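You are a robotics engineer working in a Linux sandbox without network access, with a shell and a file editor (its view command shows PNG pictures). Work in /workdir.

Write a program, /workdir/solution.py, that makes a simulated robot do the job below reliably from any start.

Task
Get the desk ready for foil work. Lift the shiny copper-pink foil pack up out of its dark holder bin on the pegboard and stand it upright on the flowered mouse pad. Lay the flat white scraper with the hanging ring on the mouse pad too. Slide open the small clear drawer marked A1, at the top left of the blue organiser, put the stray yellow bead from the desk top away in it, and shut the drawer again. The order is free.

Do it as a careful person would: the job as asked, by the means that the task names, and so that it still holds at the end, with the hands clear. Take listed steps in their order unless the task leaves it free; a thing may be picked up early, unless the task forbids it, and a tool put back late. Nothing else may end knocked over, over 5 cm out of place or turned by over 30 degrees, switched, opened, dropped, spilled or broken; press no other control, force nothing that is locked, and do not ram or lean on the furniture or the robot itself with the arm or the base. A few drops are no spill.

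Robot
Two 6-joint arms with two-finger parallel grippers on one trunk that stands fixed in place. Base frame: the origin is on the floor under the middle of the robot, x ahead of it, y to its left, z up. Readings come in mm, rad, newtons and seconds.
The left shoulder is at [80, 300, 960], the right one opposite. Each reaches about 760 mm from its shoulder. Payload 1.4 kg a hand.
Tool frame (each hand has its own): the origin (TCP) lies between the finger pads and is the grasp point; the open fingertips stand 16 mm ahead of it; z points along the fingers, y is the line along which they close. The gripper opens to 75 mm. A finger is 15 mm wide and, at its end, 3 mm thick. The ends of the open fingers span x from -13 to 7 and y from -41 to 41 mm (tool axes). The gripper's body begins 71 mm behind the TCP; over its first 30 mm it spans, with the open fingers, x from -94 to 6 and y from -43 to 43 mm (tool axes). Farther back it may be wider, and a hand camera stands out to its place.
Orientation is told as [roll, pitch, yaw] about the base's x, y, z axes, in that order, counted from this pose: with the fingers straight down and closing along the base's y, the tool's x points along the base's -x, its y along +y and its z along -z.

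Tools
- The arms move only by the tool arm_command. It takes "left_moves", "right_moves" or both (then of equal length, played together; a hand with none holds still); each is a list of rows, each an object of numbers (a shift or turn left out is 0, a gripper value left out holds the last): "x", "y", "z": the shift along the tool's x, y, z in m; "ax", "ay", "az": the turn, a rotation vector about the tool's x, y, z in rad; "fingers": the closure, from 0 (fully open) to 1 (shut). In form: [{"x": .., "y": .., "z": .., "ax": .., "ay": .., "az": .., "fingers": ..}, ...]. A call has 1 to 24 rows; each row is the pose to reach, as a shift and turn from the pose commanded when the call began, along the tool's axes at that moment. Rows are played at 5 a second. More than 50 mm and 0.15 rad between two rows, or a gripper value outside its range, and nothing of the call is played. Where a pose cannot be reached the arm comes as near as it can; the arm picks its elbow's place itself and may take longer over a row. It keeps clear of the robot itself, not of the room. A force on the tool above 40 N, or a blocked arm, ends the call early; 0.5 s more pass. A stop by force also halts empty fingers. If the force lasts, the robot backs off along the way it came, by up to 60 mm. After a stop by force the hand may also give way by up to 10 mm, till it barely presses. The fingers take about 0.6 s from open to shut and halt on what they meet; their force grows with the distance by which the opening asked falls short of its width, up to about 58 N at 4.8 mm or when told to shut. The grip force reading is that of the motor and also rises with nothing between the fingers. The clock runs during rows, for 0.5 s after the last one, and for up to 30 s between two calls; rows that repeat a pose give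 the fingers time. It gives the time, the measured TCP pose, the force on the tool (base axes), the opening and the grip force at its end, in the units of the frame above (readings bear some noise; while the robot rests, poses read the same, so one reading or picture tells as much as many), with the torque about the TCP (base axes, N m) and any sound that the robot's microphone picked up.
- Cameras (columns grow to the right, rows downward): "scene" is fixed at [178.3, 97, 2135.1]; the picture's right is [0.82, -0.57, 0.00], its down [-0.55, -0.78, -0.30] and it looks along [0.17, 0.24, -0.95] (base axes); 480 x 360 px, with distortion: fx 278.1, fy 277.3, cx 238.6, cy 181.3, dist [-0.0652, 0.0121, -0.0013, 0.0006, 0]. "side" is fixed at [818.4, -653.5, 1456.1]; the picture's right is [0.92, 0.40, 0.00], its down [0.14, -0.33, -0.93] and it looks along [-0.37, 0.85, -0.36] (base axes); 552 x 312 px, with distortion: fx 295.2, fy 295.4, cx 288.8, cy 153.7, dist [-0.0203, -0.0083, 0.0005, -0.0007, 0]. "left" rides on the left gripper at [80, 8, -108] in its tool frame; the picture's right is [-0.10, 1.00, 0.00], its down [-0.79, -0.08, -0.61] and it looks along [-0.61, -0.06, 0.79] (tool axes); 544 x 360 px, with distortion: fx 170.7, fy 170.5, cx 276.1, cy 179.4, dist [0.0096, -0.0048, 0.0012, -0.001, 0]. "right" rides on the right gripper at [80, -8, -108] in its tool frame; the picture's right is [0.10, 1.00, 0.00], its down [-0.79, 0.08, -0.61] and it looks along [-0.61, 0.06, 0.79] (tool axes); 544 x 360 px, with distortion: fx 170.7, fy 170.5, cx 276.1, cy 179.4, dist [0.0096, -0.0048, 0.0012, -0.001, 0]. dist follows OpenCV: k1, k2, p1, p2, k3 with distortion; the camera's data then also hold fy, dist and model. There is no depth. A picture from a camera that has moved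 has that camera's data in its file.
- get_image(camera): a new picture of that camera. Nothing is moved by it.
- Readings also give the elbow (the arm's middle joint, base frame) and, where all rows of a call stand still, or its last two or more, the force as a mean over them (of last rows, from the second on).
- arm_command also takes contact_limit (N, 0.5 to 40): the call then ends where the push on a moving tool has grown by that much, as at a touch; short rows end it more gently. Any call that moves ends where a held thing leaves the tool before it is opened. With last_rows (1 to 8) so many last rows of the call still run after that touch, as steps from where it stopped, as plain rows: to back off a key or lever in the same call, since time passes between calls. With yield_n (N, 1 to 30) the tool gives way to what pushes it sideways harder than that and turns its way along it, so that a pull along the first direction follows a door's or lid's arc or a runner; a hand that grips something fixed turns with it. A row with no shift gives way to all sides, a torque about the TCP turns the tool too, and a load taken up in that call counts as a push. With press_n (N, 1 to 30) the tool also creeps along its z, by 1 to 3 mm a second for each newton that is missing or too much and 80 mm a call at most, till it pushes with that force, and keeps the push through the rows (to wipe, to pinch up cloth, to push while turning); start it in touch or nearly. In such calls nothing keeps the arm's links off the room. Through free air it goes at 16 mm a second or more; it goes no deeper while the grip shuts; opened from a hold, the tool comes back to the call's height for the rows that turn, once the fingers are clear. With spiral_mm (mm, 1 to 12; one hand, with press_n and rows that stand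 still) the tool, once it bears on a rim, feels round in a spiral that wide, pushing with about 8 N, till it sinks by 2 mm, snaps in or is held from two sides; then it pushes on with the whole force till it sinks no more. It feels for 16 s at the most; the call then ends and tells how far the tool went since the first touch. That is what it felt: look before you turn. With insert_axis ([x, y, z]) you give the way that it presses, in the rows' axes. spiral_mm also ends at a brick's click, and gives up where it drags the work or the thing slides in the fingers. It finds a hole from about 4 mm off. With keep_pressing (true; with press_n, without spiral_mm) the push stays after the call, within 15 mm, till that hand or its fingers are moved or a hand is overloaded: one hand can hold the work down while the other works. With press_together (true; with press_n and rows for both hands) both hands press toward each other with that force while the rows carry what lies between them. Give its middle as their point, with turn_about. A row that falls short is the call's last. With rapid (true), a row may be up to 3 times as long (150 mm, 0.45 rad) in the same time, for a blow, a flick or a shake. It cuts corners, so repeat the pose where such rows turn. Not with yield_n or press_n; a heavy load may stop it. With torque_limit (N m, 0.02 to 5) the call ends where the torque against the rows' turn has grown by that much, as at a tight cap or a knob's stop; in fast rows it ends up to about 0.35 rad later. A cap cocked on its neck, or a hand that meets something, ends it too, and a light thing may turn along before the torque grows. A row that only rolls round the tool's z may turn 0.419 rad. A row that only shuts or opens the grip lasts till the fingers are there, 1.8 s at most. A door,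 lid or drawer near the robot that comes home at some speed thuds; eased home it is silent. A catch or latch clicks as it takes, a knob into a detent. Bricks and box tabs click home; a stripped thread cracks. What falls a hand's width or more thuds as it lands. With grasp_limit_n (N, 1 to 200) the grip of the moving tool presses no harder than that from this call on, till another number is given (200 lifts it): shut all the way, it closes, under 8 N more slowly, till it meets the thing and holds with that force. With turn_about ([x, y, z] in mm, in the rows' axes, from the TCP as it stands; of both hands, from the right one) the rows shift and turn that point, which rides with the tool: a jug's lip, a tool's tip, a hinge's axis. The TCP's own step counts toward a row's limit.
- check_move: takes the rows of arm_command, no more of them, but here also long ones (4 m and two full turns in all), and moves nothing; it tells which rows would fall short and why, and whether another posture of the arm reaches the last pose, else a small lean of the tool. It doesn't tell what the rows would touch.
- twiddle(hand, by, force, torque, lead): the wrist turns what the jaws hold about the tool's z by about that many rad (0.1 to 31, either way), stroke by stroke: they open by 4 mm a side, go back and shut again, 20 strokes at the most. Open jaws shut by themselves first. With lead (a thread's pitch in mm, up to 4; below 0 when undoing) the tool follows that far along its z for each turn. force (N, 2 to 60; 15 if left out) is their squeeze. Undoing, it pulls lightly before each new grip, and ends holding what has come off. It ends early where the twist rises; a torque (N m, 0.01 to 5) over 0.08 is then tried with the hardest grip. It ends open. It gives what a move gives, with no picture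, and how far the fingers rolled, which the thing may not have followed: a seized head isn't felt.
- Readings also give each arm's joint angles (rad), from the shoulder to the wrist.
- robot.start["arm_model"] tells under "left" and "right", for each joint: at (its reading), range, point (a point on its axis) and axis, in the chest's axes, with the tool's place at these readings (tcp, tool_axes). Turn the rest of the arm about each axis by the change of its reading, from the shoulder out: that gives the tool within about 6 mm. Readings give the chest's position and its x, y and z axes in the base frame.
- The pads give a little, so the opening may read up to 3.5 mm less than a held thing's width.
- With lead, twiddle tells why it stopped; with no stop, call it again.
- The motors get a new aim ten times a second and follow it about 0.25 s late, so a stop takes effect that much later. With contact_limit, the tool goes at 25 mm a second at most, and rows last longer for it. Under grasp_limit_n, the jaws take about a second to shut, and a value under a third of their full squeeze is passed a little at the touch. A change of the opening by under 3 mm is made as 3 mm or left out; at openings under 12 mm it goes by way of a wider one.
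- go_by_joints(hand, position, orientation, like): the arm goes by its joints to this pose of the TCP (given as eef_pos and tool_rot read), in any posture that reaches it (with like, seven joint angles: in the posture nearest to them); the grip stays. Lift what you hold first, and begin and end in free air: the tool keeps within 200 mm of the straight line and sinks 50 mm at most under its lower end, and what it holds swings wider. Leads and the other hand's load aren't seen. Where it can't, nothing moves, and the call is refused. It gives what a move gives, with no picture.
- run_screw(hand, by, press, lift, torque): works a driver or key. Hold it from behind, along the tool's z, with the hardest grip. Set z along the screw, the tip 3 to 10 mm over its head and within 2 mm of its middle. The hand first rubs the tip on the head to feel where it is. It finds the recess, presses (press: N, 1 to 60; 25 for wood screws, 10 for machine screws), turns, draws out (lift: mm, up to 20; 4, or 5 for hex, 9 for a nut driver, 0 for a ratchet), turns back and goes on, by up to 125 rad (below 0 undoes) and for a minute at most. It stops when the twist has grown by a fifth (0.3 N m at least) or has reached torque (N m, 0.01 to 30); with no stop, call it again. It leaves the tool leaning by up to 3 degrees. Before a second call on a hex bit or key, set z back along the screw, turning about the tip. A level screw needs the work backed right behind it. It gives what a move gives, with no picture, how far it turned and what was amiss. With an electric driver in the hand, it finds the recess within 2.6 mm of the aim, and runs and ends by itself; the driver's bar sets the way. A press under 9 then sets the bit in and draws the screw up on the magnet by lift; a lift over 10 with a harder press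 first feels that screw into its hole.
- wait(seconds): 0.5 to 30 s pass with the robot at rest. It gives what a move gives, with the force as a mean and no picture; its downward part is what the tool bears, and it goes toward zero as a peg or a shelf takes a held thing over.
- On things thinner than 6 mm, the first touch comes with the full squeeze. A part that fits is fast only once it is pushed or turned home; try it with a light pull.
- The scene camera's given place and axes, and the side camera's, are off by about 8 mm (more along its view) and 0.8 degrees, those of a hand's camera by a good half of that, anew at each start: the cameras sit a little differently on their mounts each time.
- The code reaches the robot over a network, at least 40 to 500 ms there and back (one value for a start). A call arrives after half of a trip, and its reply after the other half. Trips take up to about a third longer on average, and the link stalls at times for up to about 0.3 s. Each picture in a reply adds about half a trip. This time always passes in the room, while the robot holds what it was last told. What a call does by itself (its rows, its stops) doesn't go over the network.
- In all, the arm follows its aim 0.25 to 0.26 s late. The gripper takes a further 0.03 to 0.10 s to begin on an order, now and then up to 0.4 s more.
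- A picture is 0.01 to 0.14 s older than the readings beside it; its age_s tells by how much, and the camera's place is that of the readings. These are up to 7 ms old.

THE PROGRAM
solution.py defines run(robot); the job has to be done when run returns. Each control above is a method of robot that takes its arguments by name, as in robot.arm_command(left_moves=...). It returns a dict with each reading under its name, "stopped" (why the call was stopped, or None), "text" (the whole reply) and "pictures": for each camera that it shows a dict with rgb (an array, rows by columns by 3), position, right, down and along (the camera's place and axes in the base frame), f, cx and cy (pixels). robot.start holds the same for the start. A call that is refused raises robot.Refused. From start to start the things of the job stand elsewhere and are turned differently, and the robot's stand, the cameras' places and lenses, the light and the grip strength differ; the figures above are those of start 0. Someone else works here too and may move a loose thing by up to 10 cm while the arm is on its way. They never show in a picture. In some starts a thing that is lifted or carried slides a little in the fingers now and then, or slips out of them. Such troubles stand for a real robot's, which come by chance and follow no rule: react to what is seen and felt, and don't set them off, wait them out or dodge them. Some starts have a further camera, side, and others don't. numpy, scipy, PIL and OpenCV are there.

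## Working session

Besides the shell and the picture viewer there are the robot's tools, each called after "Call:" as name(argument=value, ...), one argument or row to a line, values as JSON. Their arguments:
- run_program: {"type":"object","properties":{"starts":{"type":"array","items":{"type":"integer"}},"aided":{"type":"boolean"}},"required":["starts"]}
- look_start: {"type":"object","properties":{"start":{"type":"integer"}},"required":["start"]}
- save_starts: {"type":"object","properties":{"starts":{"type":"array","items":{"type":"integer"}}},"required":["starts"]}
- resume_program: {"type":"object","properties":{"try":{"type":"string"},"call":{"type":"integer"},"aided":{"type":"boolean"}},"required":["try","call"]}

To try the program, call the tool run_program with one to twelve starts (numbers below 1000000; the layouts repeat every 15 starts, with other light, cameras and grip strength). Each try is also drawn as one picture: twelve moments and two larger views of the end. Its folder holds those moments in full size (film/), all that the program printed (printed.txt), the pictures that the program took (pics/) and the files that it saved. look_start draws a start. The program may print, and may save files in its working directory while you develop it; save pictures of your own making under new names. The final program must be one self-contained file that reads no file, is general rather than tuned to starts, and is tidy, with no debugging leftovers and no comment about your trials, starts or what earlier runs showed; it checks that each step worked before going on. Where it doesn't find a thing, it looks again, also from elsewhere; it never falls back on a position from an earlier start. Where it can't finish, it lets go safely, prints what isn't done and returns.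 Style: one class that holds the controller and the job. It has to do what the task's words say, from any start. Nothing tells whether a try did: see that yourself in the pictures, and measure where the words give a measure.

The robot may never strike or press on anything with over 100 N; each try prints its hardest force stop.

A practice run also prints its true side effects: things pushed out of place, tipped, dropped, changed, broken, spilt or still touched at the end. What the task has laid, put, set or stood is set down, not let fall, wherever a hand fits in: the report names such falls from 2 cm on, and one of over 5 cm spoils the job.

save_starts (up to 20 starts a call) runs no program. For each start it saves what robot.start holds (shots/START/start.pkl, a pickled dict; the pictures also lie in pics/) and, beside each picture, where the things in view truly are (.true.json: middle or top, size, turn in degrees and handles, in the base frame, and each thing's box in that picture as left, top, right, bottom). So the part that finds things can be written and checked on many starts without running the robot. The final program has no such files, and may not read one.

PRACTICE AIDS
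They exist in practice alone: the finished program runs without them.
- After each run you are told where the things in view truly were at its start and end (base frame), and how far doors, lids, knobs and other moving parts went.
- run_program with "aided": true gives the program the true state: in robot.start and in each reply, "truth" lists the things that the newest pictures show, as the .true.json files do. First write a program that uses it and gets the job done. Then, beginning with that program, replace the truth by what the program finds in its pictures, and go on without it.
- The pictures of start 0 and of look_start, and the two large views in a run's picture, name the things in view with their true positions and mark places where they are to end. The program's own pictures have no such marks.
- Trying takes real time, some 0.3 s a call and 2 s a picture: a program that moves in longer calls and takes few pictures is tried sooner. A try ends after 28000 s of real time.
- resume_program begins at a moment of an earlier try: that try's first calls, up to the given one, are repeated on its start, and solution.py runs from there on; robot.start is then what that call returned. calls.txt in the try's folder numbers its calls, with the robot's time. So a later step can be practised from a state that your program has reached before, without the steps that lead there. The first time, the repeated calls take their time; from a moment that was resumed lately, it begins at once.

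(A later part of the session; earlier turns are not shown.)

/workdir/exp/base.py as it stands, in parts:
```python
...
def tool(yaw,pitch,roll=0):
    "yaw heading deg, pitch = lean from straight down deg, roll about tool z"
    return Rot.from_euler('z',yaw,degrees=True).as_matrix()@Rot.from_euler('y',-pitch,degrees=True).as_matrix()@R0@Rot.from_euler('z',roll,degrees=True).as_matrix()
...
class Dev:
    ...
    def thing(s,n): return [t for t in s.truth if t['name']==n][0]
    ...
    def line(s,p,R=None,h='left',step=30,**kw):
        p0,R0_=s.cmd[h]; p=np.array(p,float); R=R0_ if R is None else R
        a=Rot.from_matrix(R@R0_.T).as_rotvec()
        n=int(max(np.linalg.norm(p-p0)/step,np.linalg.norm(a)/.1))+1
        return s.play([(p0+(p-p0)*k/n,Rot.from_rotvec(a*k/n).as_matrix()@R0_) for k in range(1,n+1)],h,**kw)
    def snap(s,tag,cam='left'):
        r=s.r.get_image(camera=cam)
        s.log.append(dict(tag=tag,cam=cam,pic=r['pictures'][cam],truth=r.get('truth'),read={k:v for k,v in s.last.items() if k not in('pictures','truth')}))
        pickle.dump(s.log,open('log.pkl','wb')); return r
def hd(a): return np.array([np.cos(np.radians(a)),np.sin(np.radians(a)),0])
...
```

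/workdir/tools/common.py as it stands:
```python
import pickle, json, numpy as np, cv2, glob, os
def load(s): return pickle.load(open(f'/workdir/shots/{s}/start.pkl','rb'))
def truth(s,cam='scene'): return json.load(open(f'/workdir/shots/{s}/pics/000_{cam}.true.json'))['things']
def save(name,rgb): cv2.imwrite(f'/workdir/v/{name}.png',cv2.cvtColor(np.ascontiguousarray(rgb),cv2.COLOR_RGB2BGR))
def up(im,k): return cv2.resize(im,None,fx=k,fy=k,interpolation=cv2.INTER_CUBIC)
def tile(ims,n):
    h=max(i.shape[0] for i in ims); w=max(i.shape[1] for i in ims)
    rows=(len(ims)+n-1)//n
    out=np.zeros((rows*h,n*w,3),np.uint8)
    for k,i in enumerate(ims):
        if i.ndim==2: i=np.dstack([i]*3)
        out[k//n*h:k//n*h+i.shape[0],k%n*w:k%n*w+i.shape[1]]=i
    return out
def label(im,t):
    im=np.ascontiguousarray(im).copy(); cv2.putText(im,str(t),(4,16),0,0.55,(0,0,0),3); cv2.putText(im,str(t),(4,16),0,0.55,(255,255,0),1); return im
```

View /workdir/v/a.png

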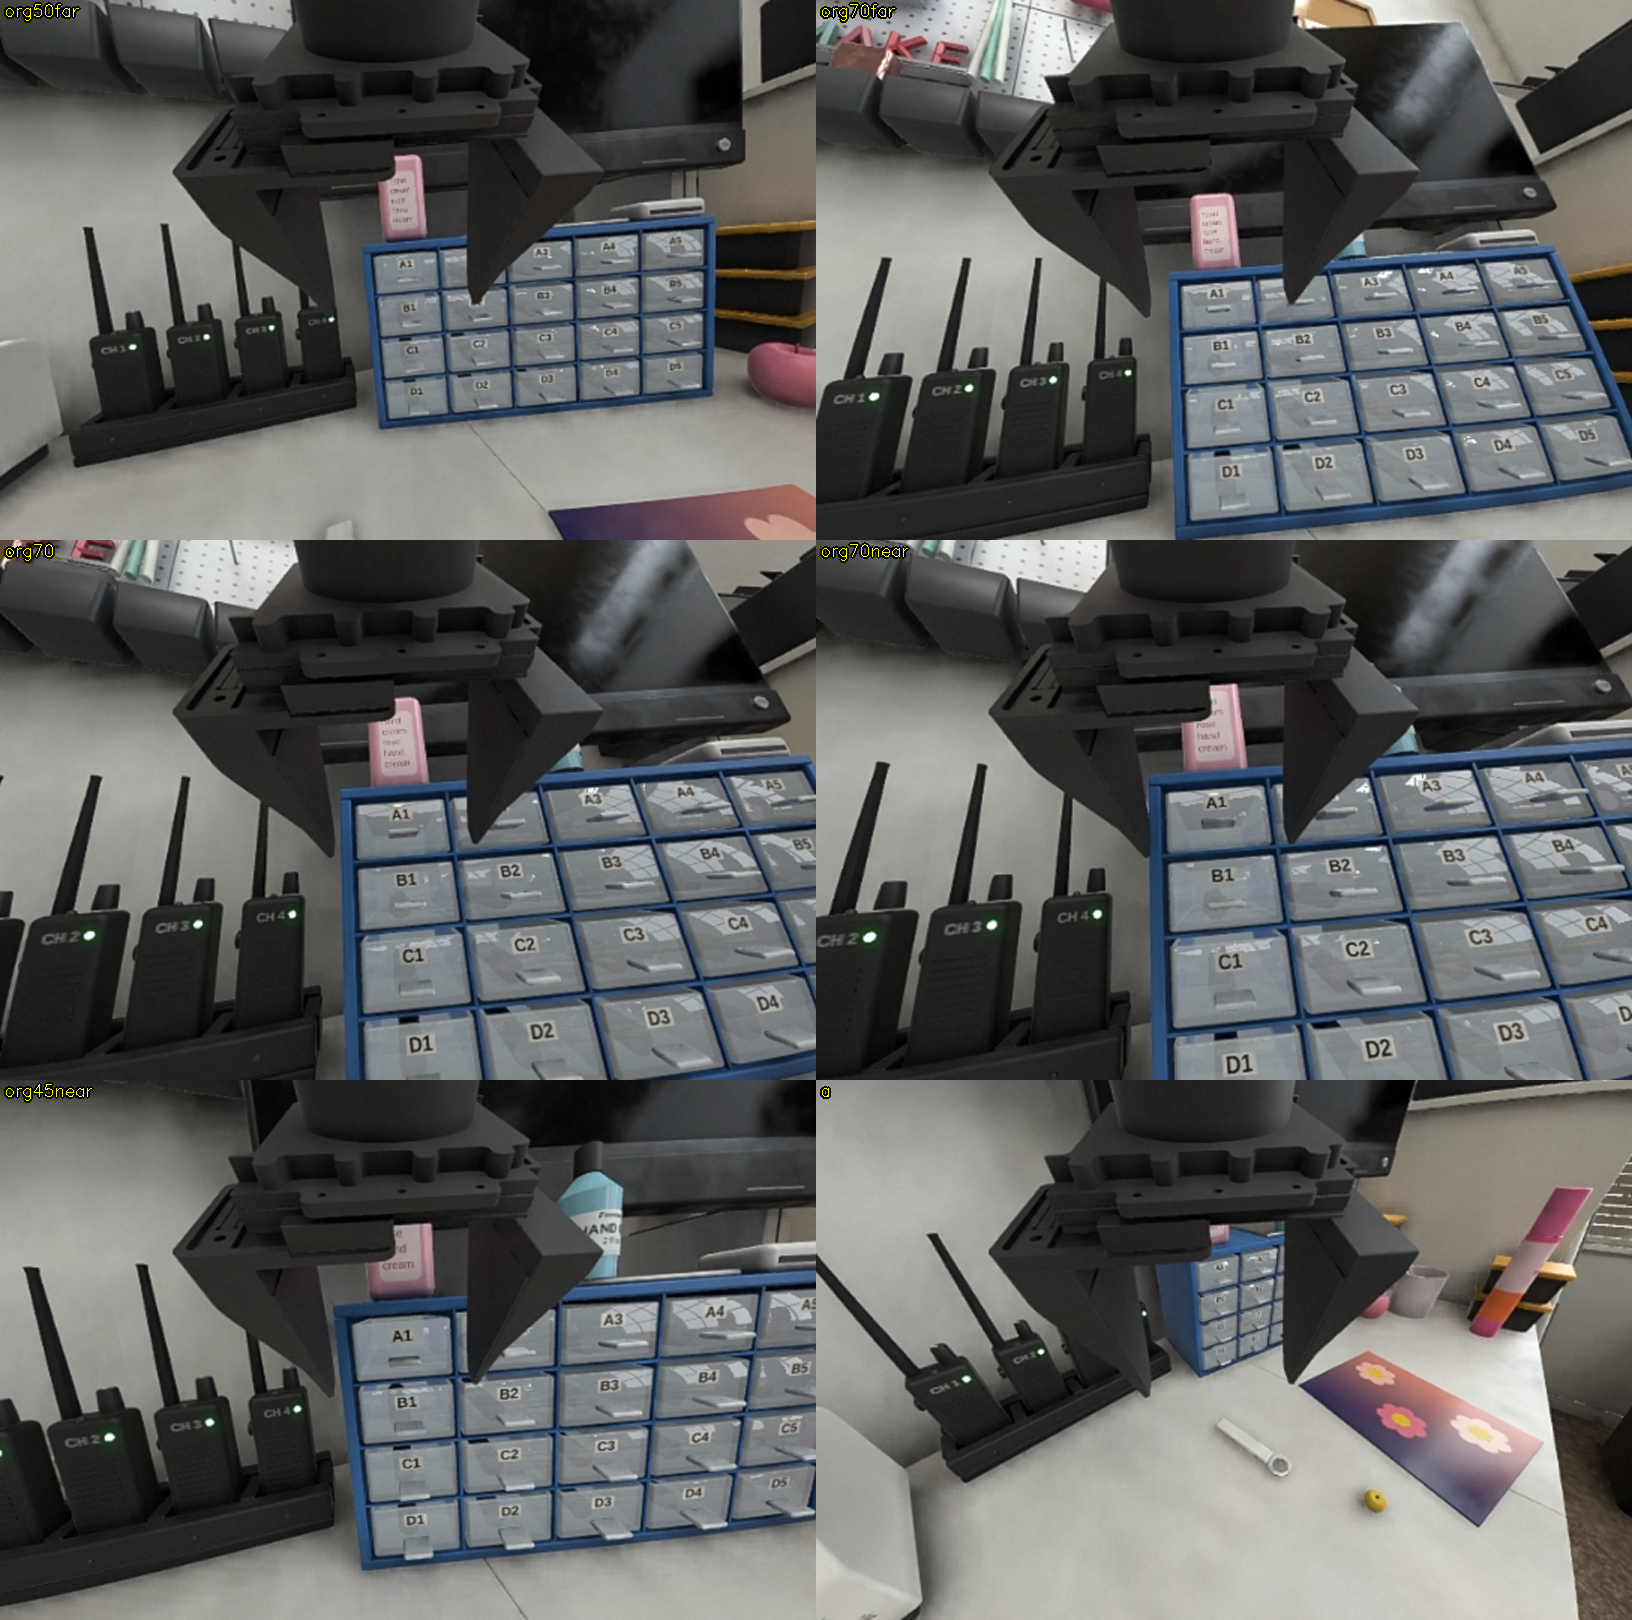

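View /workdir/v/b.png

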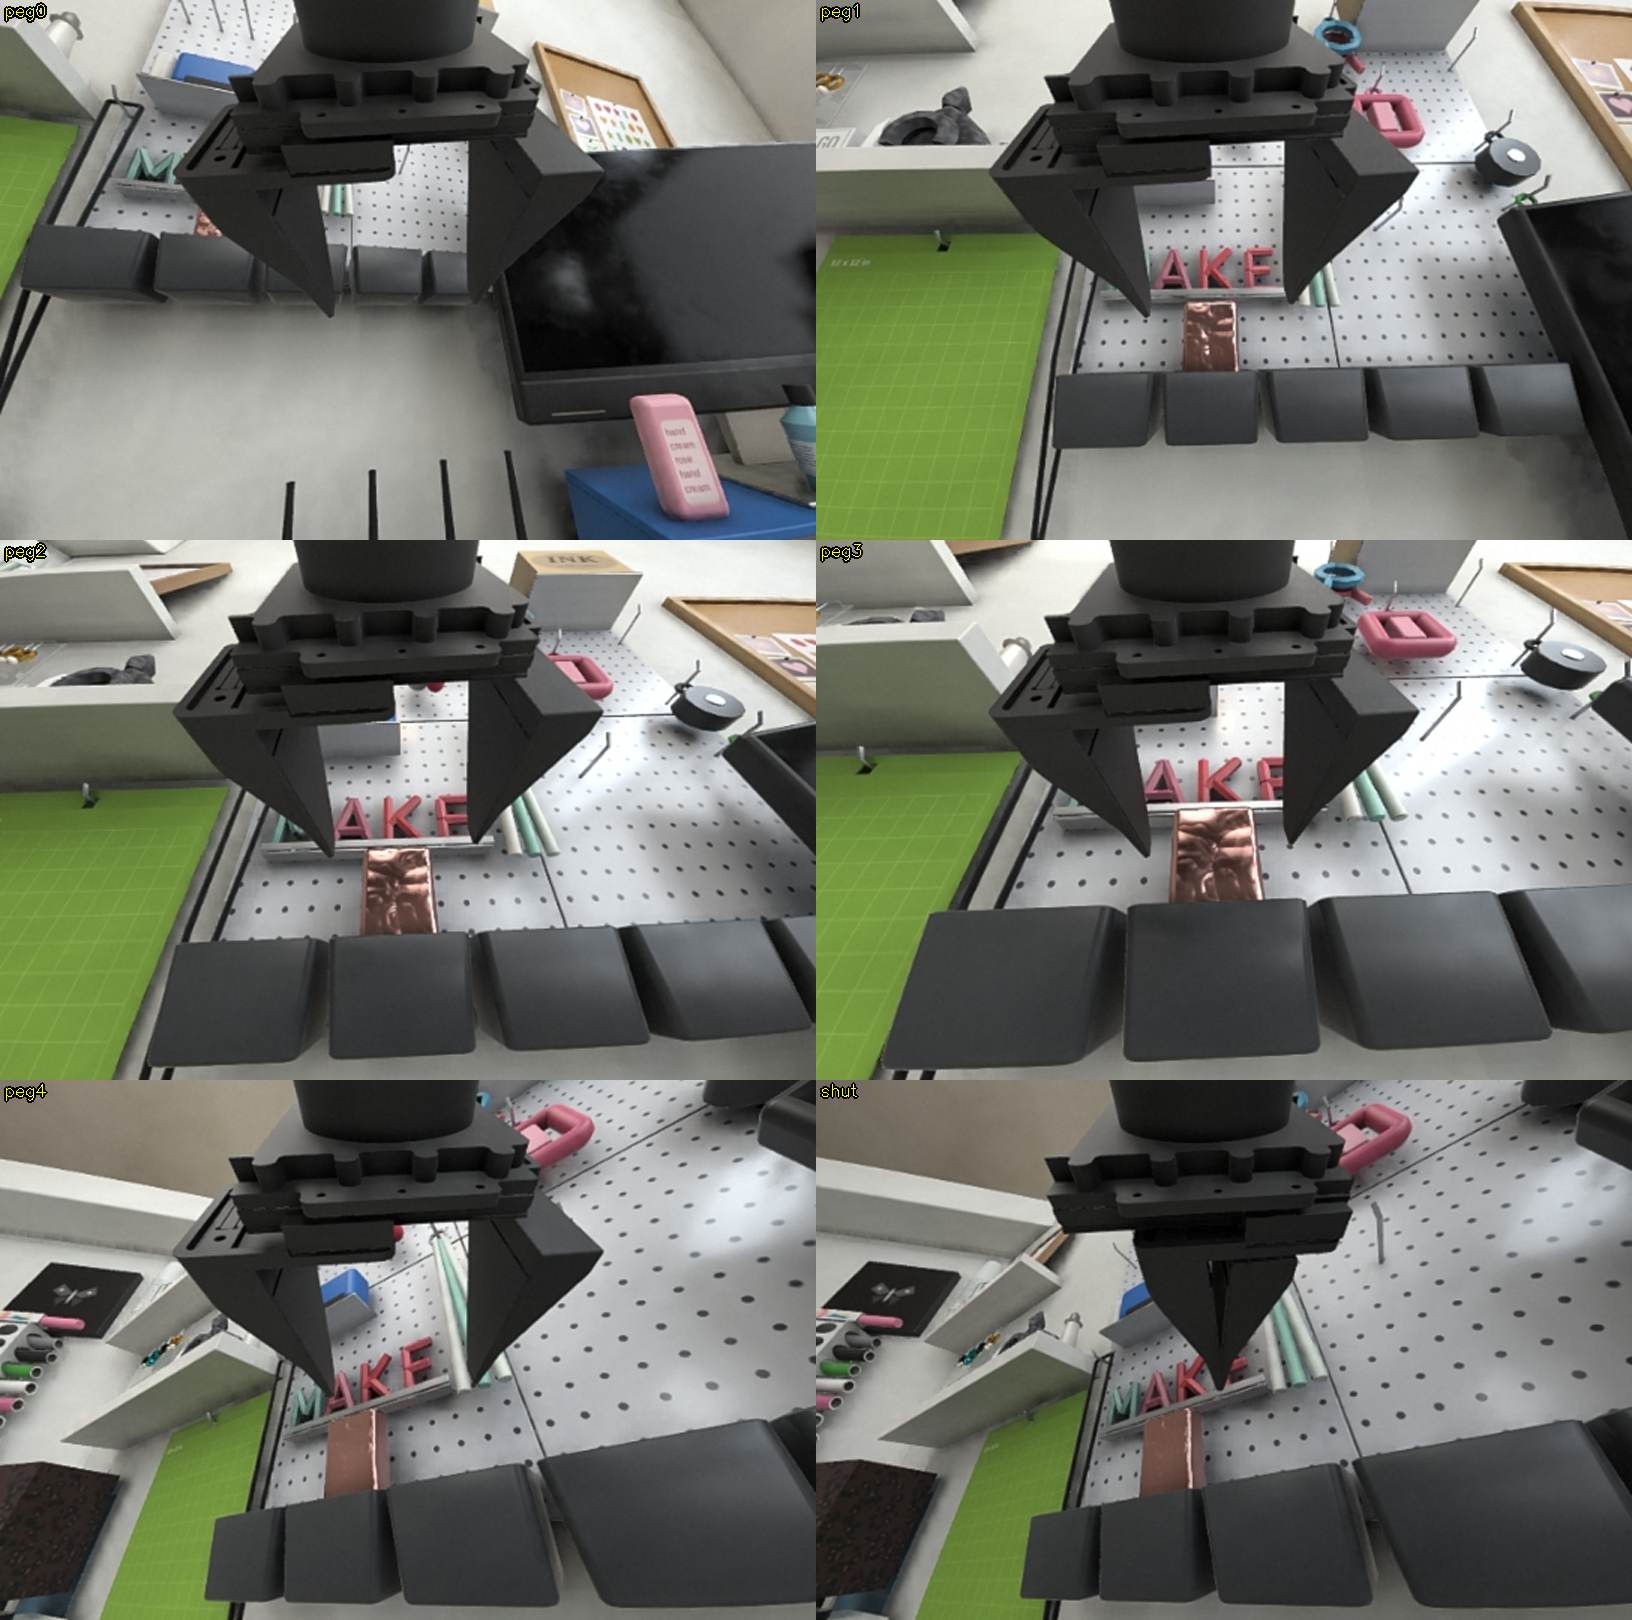

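```bash
cd /workdir/tools; python3 -c "
from common import *
L=pickle.load(open('../runs/002_start0/log.pkl','rb'))
D={l['tag']:l for l in L if l['cam']=='left'}
a=D['org70near']['pic']['rgb'][::-1,::-1]
b=D['org45near']['pic']['rgb'][::-1,::-1]
save('a',tile([up(a[145:345,215:465],4),up(b[135:335,215:465],4)],1))
print([ (t['name'],t.get('centre'),t.get('size'),t.get('foot_top_z')) for t in D['peg2']['truth']])
"
```

```text
[('foil flake pack', [391.0, 658.0, 1244.0], [60.0, 25.0, 130.0], [1179.0, 1309.0]), ('mouse pad', [480.0, -21.0, 736.0], [250.0, 190.0, 3.0], [735.0, 738.0]), ('scraper', [432.0, 220.0, 739.0], [32.0, 8.0, 117.0], [735.0, 743.0]), ('bead organiser drawer', [660.0, 283.0, 907.0], None, None), ('chunky bead', [354.0, 99.0, 743.0], [21.0, 21.0, 17.0], [735.0, 752.0]), ('bead organiser top row first drawer', None, [62.0, 132.0], None), ('wooden letter', [417.0, 672.0, 1356.0], [52.0, 12.0, 68.0], [1322.0, 1390.0]), ('wooden letter', [376.0, 713.0, 1356.0], [52.0, 12.0, 68.0], [1322.0, 1390.0]), ('washi tape', [460.0, 589.0, 1186.0], [44.0, 44.0, 15.0], [1179.0, 1194.0]), ('wooden letter', [458.0, 631.0, 1356.0], [52.0, 12.0, 68.0], [1322.0, 1390.0]), ('wooden letter', [335.0, 754.0, 1356.0], [52.0, 12.0, 68.0], [1322.0, 1390.0]), ('weeding tool set', [489.0, 572.0, 1421.0], [48.0, 12.0, 237.0], [1302.0, 1540.0]), ('lanyard', [292.0, 785.0, 1175.0], [55.0, 8.0, 565.0], [892.0, 1458.0]), ('washi tape', [530.0, 520.0, 1187.0], [44.0, 44.0, 15.0], [1179.0, 1194.0]), ('tape runner', [354.0, 708.0, 1508.0], [130.0, 44.0, 70.0], [1473.0, 1543.0]), ('spray glue can', [686.0, -325.0, 870.0], [44.0, 44.0, 270.0], [735.0, 1005.0])]
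```

View /workdir/v/a.png

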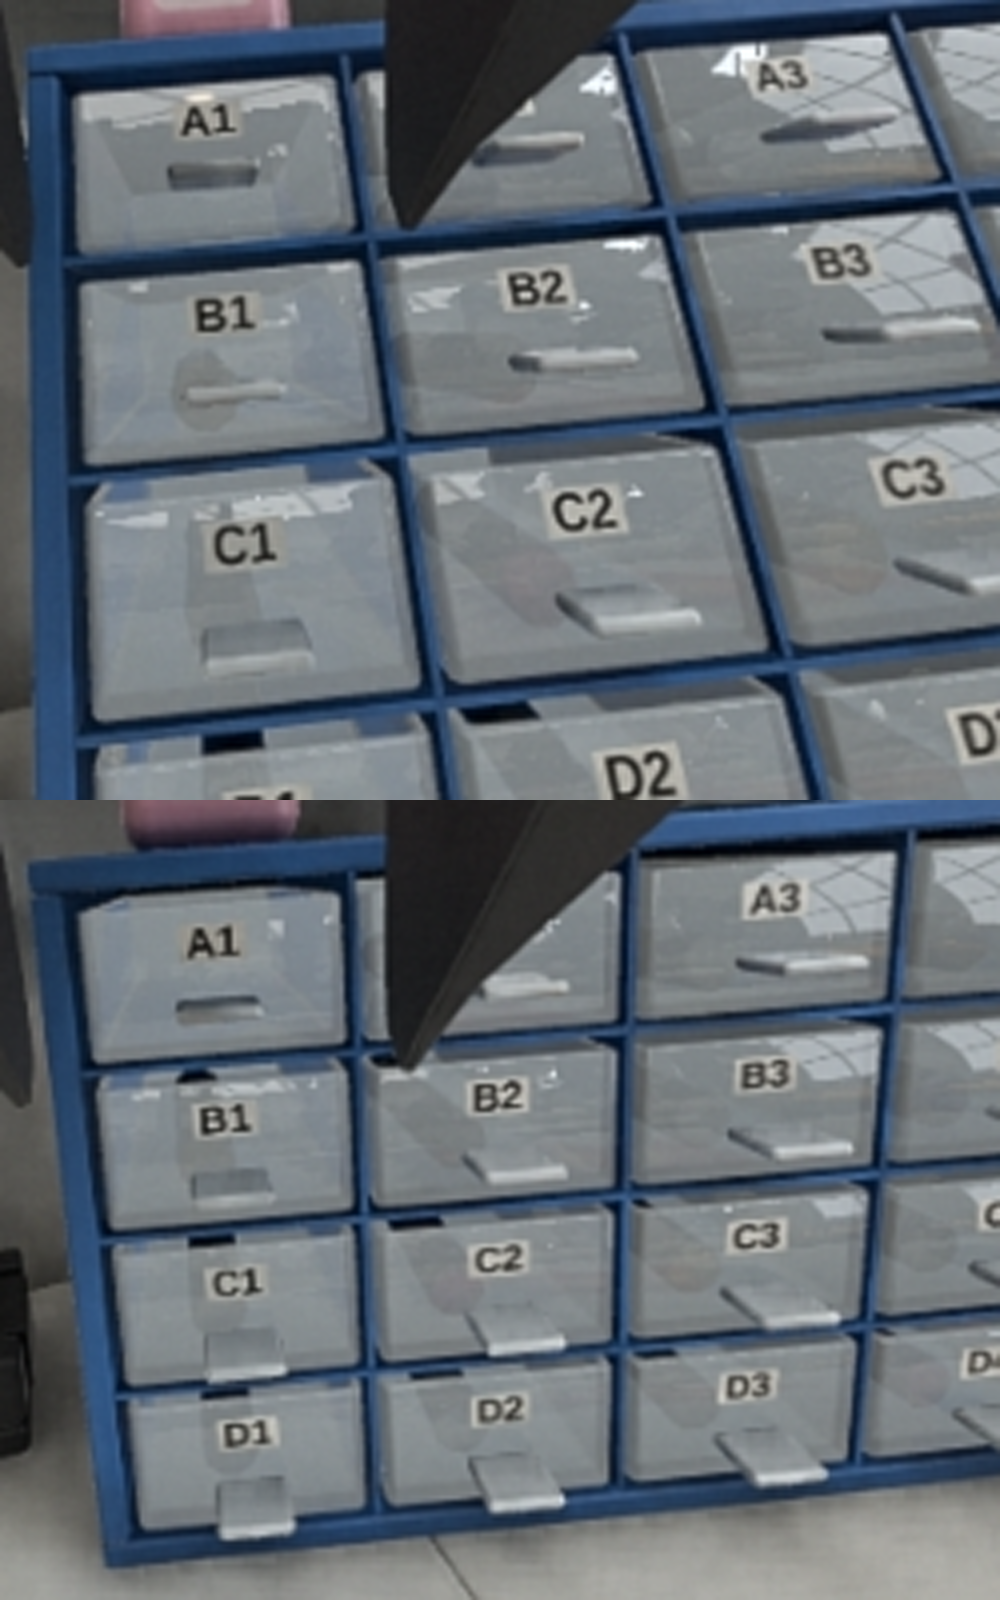

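```bash
cd /workdir/tools; cat > g1.py <<'E'
from common import *; from kin import *
from scipy.optimize import least_squares
from scipy.ndimage import map_coordinates
np.set_printoptions(precision=2,suppress=True,linewidth=150)
L=pickle.load(open('../runs/002_start0/log.pkl','rb'))
D={l['tag']:l for l in L if l['cam']=='left'}
pic=D['org45near']['pic']
K=np.array([[pic['f'],0,pic['cx']],[0,pic['fy'],pic['cy']],[0,0,1]]);dist=pic['dist']
z=np.array([(357,258),(628,230),(897,205),(365,420),(625,396),(885,371),(373,574),(622,548),(870,525)],float)
uv=np.c_[543-(215+(z[:,0]+.5)/4-.5),359-(135+(z[:,1]+.5)/4-.5)]
g=np.array([(c,-r) for r in (1,2,3) for c in (1,2,3)],float)
def X(pw): return np.c_[g[:,0]*pw,np.zeros(9),g[:,1]*49]
for pw in (66,68,70,72,74,76):
    ok,r,t=cv2.solvePnP(X(pw),uv,K,dist,flags=cv2.SOLVEPNP_IPPE); r,t=cv2.solvePnPRefineLM(X(pw),uv,K,dist,r,t)
    print(pw,np.abs(cv2.projectPoints(X(pw),r,t,K,dist)[0][:,0]-uv).mean())
pw=70
ok,r,t=cv2.solvePnP(X(pw),uv,K,dist,flags=cv2.SOLVEPNP_IPPE); r,t=cv2.solvePnPRefineLM(X(pw),uv,K,dist,r,t)
im=pic['rgb'].astype(np.float32); B=im[...,2]-im[...,0]
par=np.r_[r.ravel(),t.ravel(),pw]
def proj(P,par): return cv2.projectPoints(P*[par[6],1,49],par[:3],par[3:6],K,dist)[0][:,0]
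S=[];T=[]
for c in range(1,5):
    for r_ in range(4):
        for f in (.25,.5,.75): S.append((c,0,-r_-f));T.append((0,0,.02))
for r_ in range(1,4):
    for c in range(5):
        for f in (.2,.4,.6,.8): S.append((c+f,0,-r_));T.append((.02,0,0))
S=np.array(S,float);T=np.array(T)
for it in range(5):
    a=proj(S,par);d=proj(S+T,par)-a;d/=np.linalg.norm(d,axis=1)[:,None];n=d[:,::-1]*[1,-1]
    o=np.arange(-3,3.01,.1);P=a[:,None]+n[:,None]*o[:,None]
    v=map_coordinates(B,[P[...,1],P[...,0]],order=3);k=v.argmax(1);ok=(v.max(1)>35)&(k>0)&(k<len(o)-1)
    m=a+n*o[k][:,None]
    s=least_squares(lambda p:((proj(S,p)-m)*n).sum(1)[ok],par,loss='soft_l1',f_scale=.3);par=s.x
    print(ok.sum(),par,np.abs(s.fun).mean())
# rectified
xs=np.arange(-20,220,.2);zs=np.arange(25,-220,-.2)
G=np.stack(np.meshgrid(xs,zs),-1).reshape(-1,2)
m=proj(np.c_[G[:,0]/par[6],0*G[:,0],G[:,1]/49],par).reshape(len(zs),len(xs),2).astype(np.float32)
o=cv2.remap(pic['rgb'],m[...,0],m[...,1],cv2.INTER_CUBIC)
for x in range(-20,220,10): cv2.line(o,((x+20)*5,0),((x+20)*5,12 if x%50 else 40),(255,255,0),1)
for zz in range(20,-220,-10): cv2.line(o,(0,(25-zz)*5),(12 if zz%50 else 40,(25-zz)*5),(255,255,0),1)
save('a',o)
Rc=Rot.from_rotvec(par[:3]).as_matrix(); print('cam in org',-Rc.T@par[3:6])
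E
python3 g1.py
```

```text
66 1.1948550146369792
68 0.9302727754403316
70 0.6728986157937461
72 0.4228409449424749
74 0.2126844542449133
76 0.23523592824202824
88 [  0.12   2.36   2.02  37.98  22.77 177.46  75.24] 0.1149295618878031
101 [  0.12   2.36   2.02  38.03  22.63 177.62  75.3 ] 0.12316142795846413
100 [  0.12   2.36   2.02  38.02  22.64 177.6   75.3 ] 0.1158435636599429
100 [  0.12   2.36   2.02  38.02  22.64 177.61  75.3 ] 0.11509382135907595
100 [  0.12   2.36   2.02  38.01  22.63 177.61  75.3 ] 0.11439825370647619
cam in org [  31.17 -180.35    2.54]
```

View /workdir/v/a.png

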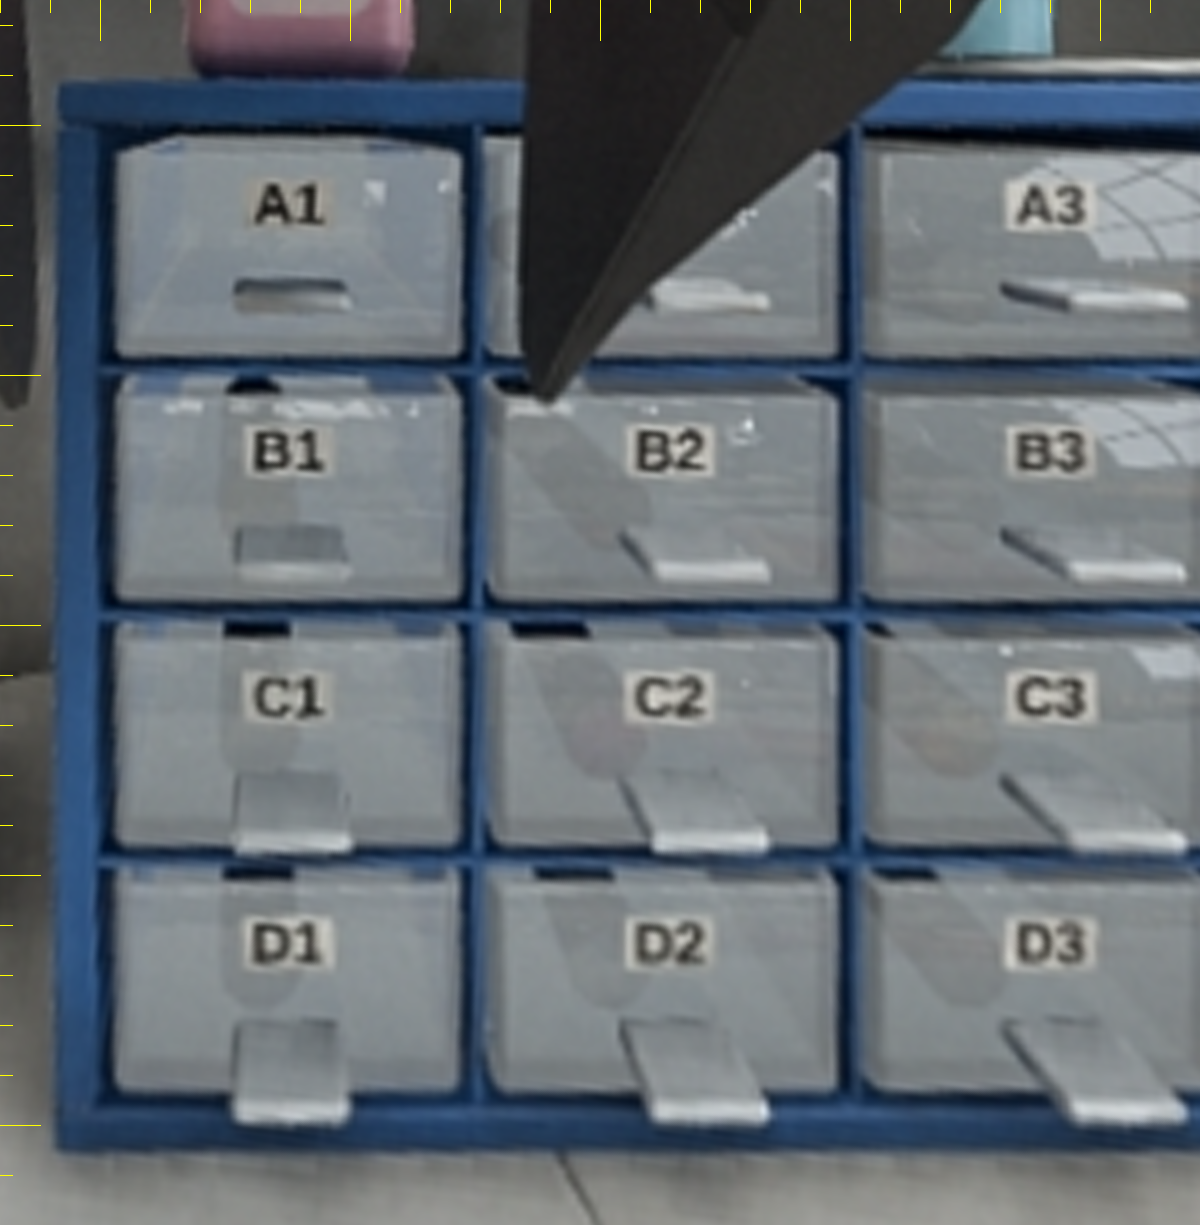

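```bash
cd /workdir; cat > exp/e2.py <<'E'
def run(robot):
    d=Dev(robot)
    H=np.array(d.thing('bead organiser drawer')['handles'][0]); P=np.array(d.thing('foil flake pack')['centre'])
    B=np.array(d.thing('chunky bead')['centre']);S=np.array(d.thing('scraper')['centre']);M=np.array(d.thing('mouse pad')['centre'])
    hb=lambda p: np.degrees(np.arctan2(p[1]-300,p[0]-60))
    def go(tag,p,R,**k):
        d.line(p,R,**k); d.snap(tag)
    d.snap('o_start')
    go('o_survey0',[320,250,980],tool(0,20))
    go('o_survey',[350,230,1000],tool(10,45))
    go('o_a',H-150*hd(29)+20*Z,tool(29,50))
    go('o_b',H-120*hd(29),tool(29,70))
    go('o_c',H-60*hd(29),tool(29,70))
    go('o_d',H-60*hd(29),tool(15,88))
    go('o_e',H-60*hd(29),tool(15,85,-85))
    go('o_f',H-90*hd(29)+10*Z,tool(29,45))
    go('o_g',H-45*hd(29)+5*Z,tool(29,60))
    go('o_h',H-150*hd(29)+60*Z,tool(29,30))
    go('o_i',[380,130,900],tool(-20,40))
    go('s_far',S+150*Z-30*hd(45),tool(45,15))
    go('s_near',S+50*Z,tool(45,10))
    go('s_near2',S+30*Z,tool(45,25))
    d.line(S+120*Z,tool(10,10))
    go('b_far',B+120*Z,tool(hb(B),10))
    go('b_near',B+45*Z,tool(hb(B),10))
    go('m_far',M+170*Z-100*hd(hb(M)),tool(hb(M),30))
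    go('m_near',M+100*Z-40*hd(hb(M)),tool(hb(M),30))
    go('m_flat',M+160*Z,tool(hb(M),80))
    d.line([380,200,1050],tool(0,60))
    go('p_survey',[260,430,1230],tool(45,65))
    go('p_a',P-170*hd(45)+50*Z,tool(45,75))
    go('p_b',P-110*hd(45)+45*Z,tool(45,88))
    go('p_c',P-55*hd(45)+45*Z,tool(45,88))
E
cat exp/base.py exp/e2.py | sed "s/^            print('t',s.last.*$/            pass/" > solution.py
```

```text
(no output)
```

Call:
run_program(
  starts=[1,4,5,8,13],
  aided=true,
)

```text
start 1: the program ran to its end; ended at 73 s after 49 calls; force stops 0; side effects: none; picture: runs/003_start1/film.png
truly, at the start (base frame, mm): foil flake pack middle [391.0, 729.0, 1244.0], turned -45.0 degrees; mouse pad middle [500.0, -30.0, 736.0], turned -107.0 degrees; scraper middle [432.0, 291.0, 739.0], turned -45.0 degrees; bead organiser drawer middle [660.0, 354.0, 907.0], slid to 0.0 (shut 0.0, open 101.0); chunky bead middle [303.0, 199.0, 743.0], turned 138.0 degrees; hand cream tube middle [624.0, 331.0, 1000.0], turned -61.0 degrees; bead organiser drawer middle [660.0, 354.0, 858.0], slid to 0.0 (shut 0.0, open 101.0); two-way radio volume knob middle [563.0, 514.0, 883.0], turned to 0.0 degrees (shut 0.0, open 120.0); two-way radio middle [604.0, 467.0, 872.0], turned -49.0 degrees; bead organiser drawer middle [660.0, 354.0, 809.0], slid to 0.0 (shut 0.0, open 101.0); two-way radio middle [555.0, 524.0, 872.0], turned -49.0 degrees; two-way radio talk button middle [536.0, 545.0, 837.0], slid to -0.0 (shut 0.0, open 3.0); spray glue can middle [686.0, -255.0, 870.0], turned -45.0 degrees; two-way radio volume knob middle [515.0, 570.0, 883.0], turned to 0.0 degrees (shut 0.0, open 120.0); bead organiser drawer middle [660.0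, 354.0, 760.0], slid to 0.0 (shut 0.0, open 101.0); bead organiser drawer middle [697.0, 287.0, 907.0], slid to 0.0 (shut 0.0, open 101.0)
truly, at the end (base frame, mm): foil flake pack middle [391.0, 729.0, 1244.0], turned -45.0 degrees; mouse pad middle [500.0, -30.0, 736.0], turned -107.0 degrees; scraper middle [432.0, 291.0, 739.0], turned -45.0 degrees; bead organiser drawer middle [660.0, 354.0, 907.0], slid to 0.0 (shut 0.0, open 101.0); wooden letter middle [417.0, 742.0, 1356.0], turned -45.0 degrees; wooden letter middle [376.0, 783.0, 1356.0], turned -45.0 degrees; wooden letter middle [458.0, 701.0, 1356.0], turned -45.0 degrees; wooden letter middle [335.0, 824.0, 1356.0], turned -45.0 degrees; washi tape middle [460.0, 660.0, 1186.0], turned -45.0 degrees; weeding tool set middle [489.0, 642.0, 1421.0], turned -45.0 degrees; lanyard middle [292.0, 856.0, 1175.0], turned -45.0 degrees; tape runner middle [354.0, 779.0, 1508.0], turned -45.0 degrees; washi tape middle [530.0, 590.0, 1187.0], turned -45.0 degrees; spray glue can middle [686.0, -255.0, 870.0], turned -45.0 degrees; lighthouse ornament middle [223.0, 894.0, 1532.0], turned -45.0 degrees; pompom charm middle [433.0, 698.0, 1624.0], turned -45.0 degrees
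truly, parts that move: bead organiser drawer slides from 0 (shut) to 101 (open) mm: 0 at the start, 0 to 0 on the way, 0 at the end; two-way radio volume knob turns from 0 (shut) to 120 (open) degrees: 0 at the start, 0 to 0 on the way, 0 at the end; two-way radio talk button slides from 0 (shut) to 3 (open) mm: -0 at the start, -0 to -0 on the way, -0 at the end; two-way radio volume knob turns from 0 (shut) to 120 (open) degrees: 0 at the start, 0 to 0 on the way, 0 at the end; two-way radio volume knob turns from 0 (shut) to 120 (open) degrees: 0 at the start, 0 to 0 on the way, 0 at the end; two-way radio volume knob turns from 0 (shut) to 120 (open) degrees: 0 at the start, 0 to 0 on the way, 0 at the end

start 4: the program ran to its end; ended at 53 s after 49 calls; force stops 0; side effects: none; picture: runs/003_start4/film.png
truly, at the start (base frame, mm): foil flake pack middle [379.0, 652.0, 1244.0], turned 132.0 degrees; mouse pad middle [478.0, -27.0, 736.0], turned 172.0 degrees; scraper middle [432.0, 220.0, 739.0], turned -45.0 degrees; bead organiser drawer middle [660.0, 283.0, 907.0], slid to 0.0 (shut 0.0, open 101.0); chunky bead middle [305.0, 103.0, 743.0], turned -138.0 degrees; bead organiser top row first drawer top [661.0, 284.0, 897.0], turned -61.0 degrees; two-way radio talk button middle [536.0, 474.0, 837.0], slid to -0.0 (shut 0.0, open 3.0); two-way radio middle [555.0, 453.0, 872.0], turned -49.0 degrees; two-way radio volume knob middle [515.0, 499.0, 883.0], turned to 0.0 degrees (shut 0.0, open 120.0); two-way radio middle [604.0, 396.0, 872.0], turned -49.0 degrees; two-way radio middle [506.0, 509.0, 872.0], turned -49.0 degrees; two-way radio talk button middle [488.0, 530.0, 837.0], slid to -0.0 (shut 0.0, open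 3.0); hand cream tube middle [624.0, 260.0, 1000.0], turned -61.0 degrees; radio charger middle [530.0, 481.0, 757.0], turned -49.0 degrees; bead organiser drawer middle [660.0, 283.0, 858.0], slid to 0.0 (shut 0.0, open 101.0); two-way radio volume knob middle [465.0, 556.0, 883.0], turned to 0.0 degrees (shut 0.0, open 120.0)
truly, at the end (base frame, mm): foil flake pack middle [379.0, 652.0, 1244.0], turned 132.0 degrees; mouse pad middle [478.0, -27.0, 736.0], turned 172.0 degrees; scraper middle [432.0, 220.0, 739.0], turned -45.0 degrees; bead organiser drawer middle [660.0, 283.0, 907.0], slid to 0.0 (shut 0.0, open 101.0); chunky bead middle [305.0, 103.0, 743.0], turned -138.0 degrees; bead organiser top row first drawer top [661.0, 284.0, 897.0], turned -61.0 degrees; wooden letter middle [417.0, 672.0, 1356.0], turned -45.0 degrees; wooden letter middle [376.0, 713.0, 1356.0], turned -45.0 degrees; wooden letter middle [458.0, 631.0, 1356.0], turned -45.0 degrees; wooden letter middle [335.0, 754.0, 1356.0], turned -45.0 degrees; washi tape middle [460.0, 589.0, 1186.0], turned -45.0 degrees; weeding tool set middle [489.0, 572.0, 1421.0], turned -45.0 degrees; lanyard middle [292.0, 785.0, 1175.0], turned -45.0 degrees; tape runner middle [354.0, 708.0, 1508.0], turned -45.0 degrees; washi tape middle [530.0, 520.0, 1187.0], turned -45.0 degrees; spray glue can middle [686.0, -325.0, 870.0], turned -45.0 degrees
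truly, parts that move: bead organiser drawer slides from 0 (shut) to 101 (open) mm: 0 at the start, 0 to 0 on the way, 0 at the end; two-way radio talk button slides from 0 (shut) to 3 (open) mm: -0 at the start, -0 to -0 on the way, -0 at the end; two-way radio volume knob turns from 0 (shut) to 120 (open) degrees: 0 at the start, 0 to 0 on the way, 0 at the end; two-way radio volume knob turns from 0 (shut) to 120 (open) degrees: 0 at the start, 0 to 0 on the way, 0 at the end; two-way radio volume knob turns from 0 (shut) to 120 (open) degrees: 0 at the start, 0 to 0 on the way, 0 at the end; two-way radio volume knob turns from 0 (shut) to 120 (open) degrees: 0 at the start, 0 to 0 on the way, 0 at the end; two-way radio volume knob turns from 0 (shut) to 120 (open) degrees: 0 at the start, 0 to 0 on the way, 0 at the end

start 5: the program ran to its end; ended at 54 s after 49 calls; force stops 0; side effects: none; picture: runs/003_start5/film.png
truly, at the start (base frame, mm): foil flake pack middle [462.0, 658.0, 1244.0], turned -45.0 degrees; mouse pad middle [608.0, -133.0, 736.0], turned 124.0 degrees; scraper middle [503.0, 220.0, 739.0], turned -45.0 degrees; bead organiser drawer middle [731.0, 283.0, 907.0], slid to 0.0 (shut 0.0, open 101.0); chunky bead middle [461.0, 52.0, 743.0], turned -146.0 degrees; bead organiser top row first drawer top [732.0, 284.0, 897.0], turned -61.0 degrees; two-way radio volume knob middle [585.0, 499.0, 883.0], turned to 0.0 degrees (shut 0.0, open 120.0); two-way radio middle [625.0, 453.0, 872.0], turned -49.0 degrees; two-way radio middle [577.0, 509.0, 872.0], turned -49.0 degrees; two-way radio talk button middle [558.0, 530.0, 837.0], slid to -0.0 (shut 0.0, open 3.0); two-way radio volume knob middle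 [536.0, 556.0, 883.0], turned to 0.0 degrees (shut 0.0, open 120.0); two-way radio middle [675.0, 396.0, 872.0], turned -49.0 degrees; radio charger middle [601.0, 481.0, 757.0], turned -49.0 degrees; two-way radio middle [528.0, 565.0, 872.0], turned -49.0 degrees; two-way radio talk button middle [509.0, 586.0, 837.0], slid to -0.0 (shut 0.0, open 3.0); hand cream tube middle [695.0, 260.0, 1000.0], turned -61.0 degrees
truly, at the end (base frame, mm): foil flake pack middle [462.0, 658.0, 1244.0], turned -45.0 degrees; mouse pad middle [608.0, -133.0, 736.0], turned 124.0 degrees; scraper middle [435.0, 162.0, 739.0], turned -46.0 degrees; bead organiser drawer middle [731.0, 283.0, 907.0], slid to 0.0 (shut 0.0, open 101.0); chunky bead middle [461.0, 52.0, 743.0], turned -146.0 degrees; bead organiser top row first drawer top [732.0, 284.0, 897.0], turned -61.0 degrees; wooden letter middle [447.0, 713.0, 1356.0], turned -45.0 degrees; wooden letter middle [406.0, 754.0, 1356.0], turned -45.0 degrees; wooden letter middle [488.0, 672.0, 1356.0], turned -45.0 degrees; wooden letter middle [529.0, 631.0, 1356.0], turned -45.0 degrees; tape runner middle [425.0, 708.0, 1508.0], turned -45.0 degrees; lanyard middle [363.0, 785.0, 1175.0], turned -45.0 degrees; weeding tool set middle [560.0, 572.0, 1421.0], turned -45.0 degrees; washi tape middle [531.0, 589.0, 1186.0], turned -45.0 degrees; lighthouse ornament middle [293.0, 824.0, 1532.0], turned -45.0 degrees; lighthouse ornament middle [255.0, 863.0, 1517.0], turned -45.0 degrees
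truly, parts that move: bead organiser drawer slides from 0 (shut) to 101 (open) mm: 0 at the start, 0 to 0 on the way, 0 at the end; two-way radio volume knob turns from 0 (shut) to 120 (open) degrees: 0 at the start, 0 to 0 on the way, 0 at the end; two-way radio talk button slides from 0 (shut) to 3 (open) mm: -0 at the start, -0 to -0 on the way, -0 at the end; two-way radio volume knob turns from 0 (shut) to 120 (open) degrees: 0 at the start, 0 to 0 on the way, 0 at the end; vinyl plotter go button slides from 0 (shut) to 3 (open) mm: -0 at the start, -0 to -0 on the way, -0 at the end; vinyl plotter load button slides from 0 (shut) to 3 (open) mm: -0 at the start, -0 to -0 on the way, -0 at the end; vinyl plotter power button slides from 0 (shut) to 3 (open) mm: -0 at the start, -0 to -0 on the way, -0 at the end; two-way radio volume knob turns from 0 (shut) to 120 (open) degrees: 0 at the start, 0 to 0 on the way, 0 at the end

start 8: the program ran to its end; ended at 55 s after 49 calls; force stops 0; side effects: none; picture: runs/003_start8/film.png
truly, at the start (base frame, mm): foil flake pack middle [320.0, 658.0, 1244.0], turned -45.0 degrees; mouse pad middle [460.0, -26.0, 736.0], turned 154.0 degrees; scraper middle [362.0, 220.0, 739.0], turned -45.0 degrees; bead organiser drawer middle [589.0, 283.0, 907.0], slid to 0.0 (shut 0.0, open 101.0); chunky bead middle [249.0, 71.0, 743.0], turned 7.0 degrees; spray glue can middle [615.0, -325.0, 870.0], turned -45.0 degrees; two-way radio volume knob middle [444.0, 499.0, 883.0], turned to 0.0 degrees (shut 0.0, open 120.0); two-way radio middle [484.0, 453.0, 872.0], turned -49.0 degrees; two-way radio middle [533.0, 396.0, 872.0], turned -49.0 degrees; two-way radio middle [435.0, 509.0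, 872.0], turned -49.0 degrees; two-way radio talk button middle [417.0, 530.0, 837.0], slid to -0.0 (shut 0.0, open 3.0); two-way radio volume knob middle [395.0, 556.0, 883.0], turned to 0.0 degrees (shut 0.0, open 120.0); radio charger middle [460.0, 481.0, 757.0], turned -49.0 degrees; hand cream tube middle [554.0, 260.0, 1000.0], turned -61.0 degrees; bead organiser drawer middle [589.0, 283.0, 858.0], slid to 0.0 (shut 0.0, open 101.0); sealed snap tub middle [661.0, -400.0, 834.0], turned -48.0 degrees
truly, at the end (base frame, mm): foil flake pack middle [320.0, 658.0, 1244.0], turned -45.0 degrees; mouse pad middle [460.0, -26.0, 736.0], turned 154.0 degrees; scraper middle [362.0, 220.0, 739.0], turned -45.0 degrees; bead organiser drawer middle [589.0, 283.0, 907.0], slid to 0.0 (shut 0.0, open 101.0); wooden letter middle [387.0, 631.0, 1356.0], turned -45.0 degrees; weeding tool set middle [418.0, 572.0, 1421.0], turned -45.0 degrees; wooden letter middle [346.0, 672.0, 1356.0], turned -45.0 degrees; wooden letter middle [305.0, 713.0, 1356.0], turned -45.0 degrees; washi tape middle [390.0, 589.0, 1186.0], turned -45.0 degrees; wooden letter middle [264.0, 754.0, 1356.0], turned -45.0 degrees; spray glue can middle [615.0, -325.0, 870.0], turned -45.0 degrees; tape runner middle [284.0, 708.0, 1508.0], turned -45.0 degrees; washi tape middle [459.0, 520.0, 1187.0], turned -45.0 degrees; pompom charm middle [362.0, 628.0, 1624.0], turned -45.0 degrees; sealed snap tub middle [661.0, -400.0, 834.0], turned -48.0 degrees; sealed snap tub middle [661.0, -400.0, 768.0], turned -43.0 degrees
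truly, parts that move: bead organiser drawer slides from 0 (shut) to 101 (open) mm: 0 at the start, 0 to 0 on the way, 0 at the end; two-way radio volume knob turns from 0 (shut) to 120 (open) degrees: 0 at the start, 0 to 0 on the way, 0 at the end; two-way radio talk button slides from 0 (shut) to 3 (open) mm: -0 at the start, -0 to -0 on the way, -0 at the end; two-way radio volume knob turns from 0 (shut) to 120 (open) degrees: 0 at the start, 0 to 0 on the way, 0 at the end; two-way radio volume knob turns from 0 (shut) to 120 (open) degrees: 0 at the start, 0 to 0 on the way, 0 at the end; two-way radio volume knob turns from 0 (shut) to 120 (open) degrees: 0 at the start, 0 to 0 on the way, 0 at the end; two-way radio volume knob turns from 0 (shut) to 120 (open) degrees: 0 at the start, 0 to 0 on the way, 0 at the end

start 13: the program ran to its end; ended at 56 s after 49 calls; force stops 0; side effects: none; picture: runs/003_start13/film.png
truly, at the start (base frame, mm): foil flake pack middle [414.0, 617.0, 1244.0], turned 129.0 degrees; mouse pad middle [551.0, -73.0, 736.0], turned 105.0 degrees; scraper middle [468.0, 185.0, 739.0], turned -45.0 degrees; bead organiser drawer middle [696.0, 248.0, 907.0], slid to 0.0 (shut 0.0, open 101.0); chunky bead middle [343.0, -4.0, 743.0], turned 21.0 degrees; bead organiser top row first drawer top [697.0, 248.0, 897.0], turned -61.0 degrees; two-way radio volume knob middle [550.0, 464.0, 883.0], turned to 0.0 degrees (shut 0.0, open 120.0); two-way radio volume knob middle [598.0, 408.0, 883.0], turned to 0.0 degrees (shut 0.0, open 120.0); two-way radio middle [590.0, 418.0, 872.0], turned -49.0 degrees; two-way radio middle [541.0, 473.0, 872.0], turned -49.0 degrees; two-way radio talk button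 middle [523.0, 495.0, 837.0], slid to -0.0 (shut 0.0, open 3.0); two-way radio volume knob middle [501.0, 520.0, 883.0], turned to 0.0 degrees (shut 0.0, open 120.0); two-way radio volume knob middle [648.0, 351.0, 883.0], turned to 0.0 degrees (shut 0.0, open 120.0); two-way radio middle [639.0, 361.0, 872.0], turned -49.0 degrees; vinyl plotter go button middle [346.0, 552.0, 882.0], slid to -0.0 (shut 0.0, open 3.0); two-way radio middle [492.0, 530.0, 872.0], turned -49.0 degrees
truly, at the end (base frame, mm): foil flake pack middle [414.0, 617.0, 1244.0], turned 129.0 degrees; mouse pad middle [551.0, -73.0, 736.0], turned 105.0 degrees; scraper middle [507.0, 147.0, 739.0], turned -42.0 degrees; bead organiser drawer middle [696.0, 248.0, 907.0], slid to 0.0 (shut 0.0, open 101.0); chunky bead middle [343.0, -4.0, 743.0], turned 21.0 degrees; bead organiser top row first drawer top [697.0, 248.0, 897.0], turned -61.0 degrees; wooden letter middle [453.0, 636.0, 1356.0], turned -45.0 degrees; wooden letter middle [412.0, 677.0, 1356.0], turned -45.0 degrees; washi tape middle [496.0, 554.0, 1186.0], turned -45.0 degrees; wooden letter middle [494.0, 595.0, 1356.0], turned -45.0 degrees; wooden letter middle [371.0, 718.0, 1356.0], turned -45.0 degrees; weeding tool set middle [524.0, 536.0, 1421.0], turned -45.0 degrees; lanyard middle [328.0, 750.0, 1175.0], turned -45.0 degrees; washi tape middle [565.0, 484.0, 1187.0], turned -45.0 degrees; tape runner middle [390.0, 672.0, 1508.0], turned -45.0 degrees; spray glue can middle [721.0, -361.0, 870.0], turned -45.0 degrees
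truly, parts that move: bead organiser drawer slides from 0 (shut) to 101 (open) mm: 0 at the start, 0 to 0 on the way, 0 at the end; two-way radio volume knob turns from 0 (shut) to 120 (open) degrees: 0 at the start, 0 to 0 on the way, 0 at the end; two-way radio volume knob turns from 0 (shut) to 120 (open) degrees: 0 at the start, 0 to 0 on the way, 0 at the end; two-way radio talk button slides from 0 (shut) to 3 (open) mm: -0 at the start, -0 to -0 on the way, -0 at the end; two-way radio volume knob turns from 0 (shut) to 120 (open) degrees: 0 at the start, 0 to 0 on the way, 0 at the end; two-way radio volume knob turns from 0 (shut) to 120 (open) degrees: 0 at the start, 0 to 0 on the way, 0 at the end; vinyl plotter go button slides from 0 (shut) to 3 (open) mm: -0 at the start, -0 to -0 on the way, -0 at the end; vinyl plotter load button slides from 0 (shut) to 3 (open) mm: -0 at the start, -0 to -0 on the way, -0 at the end
```

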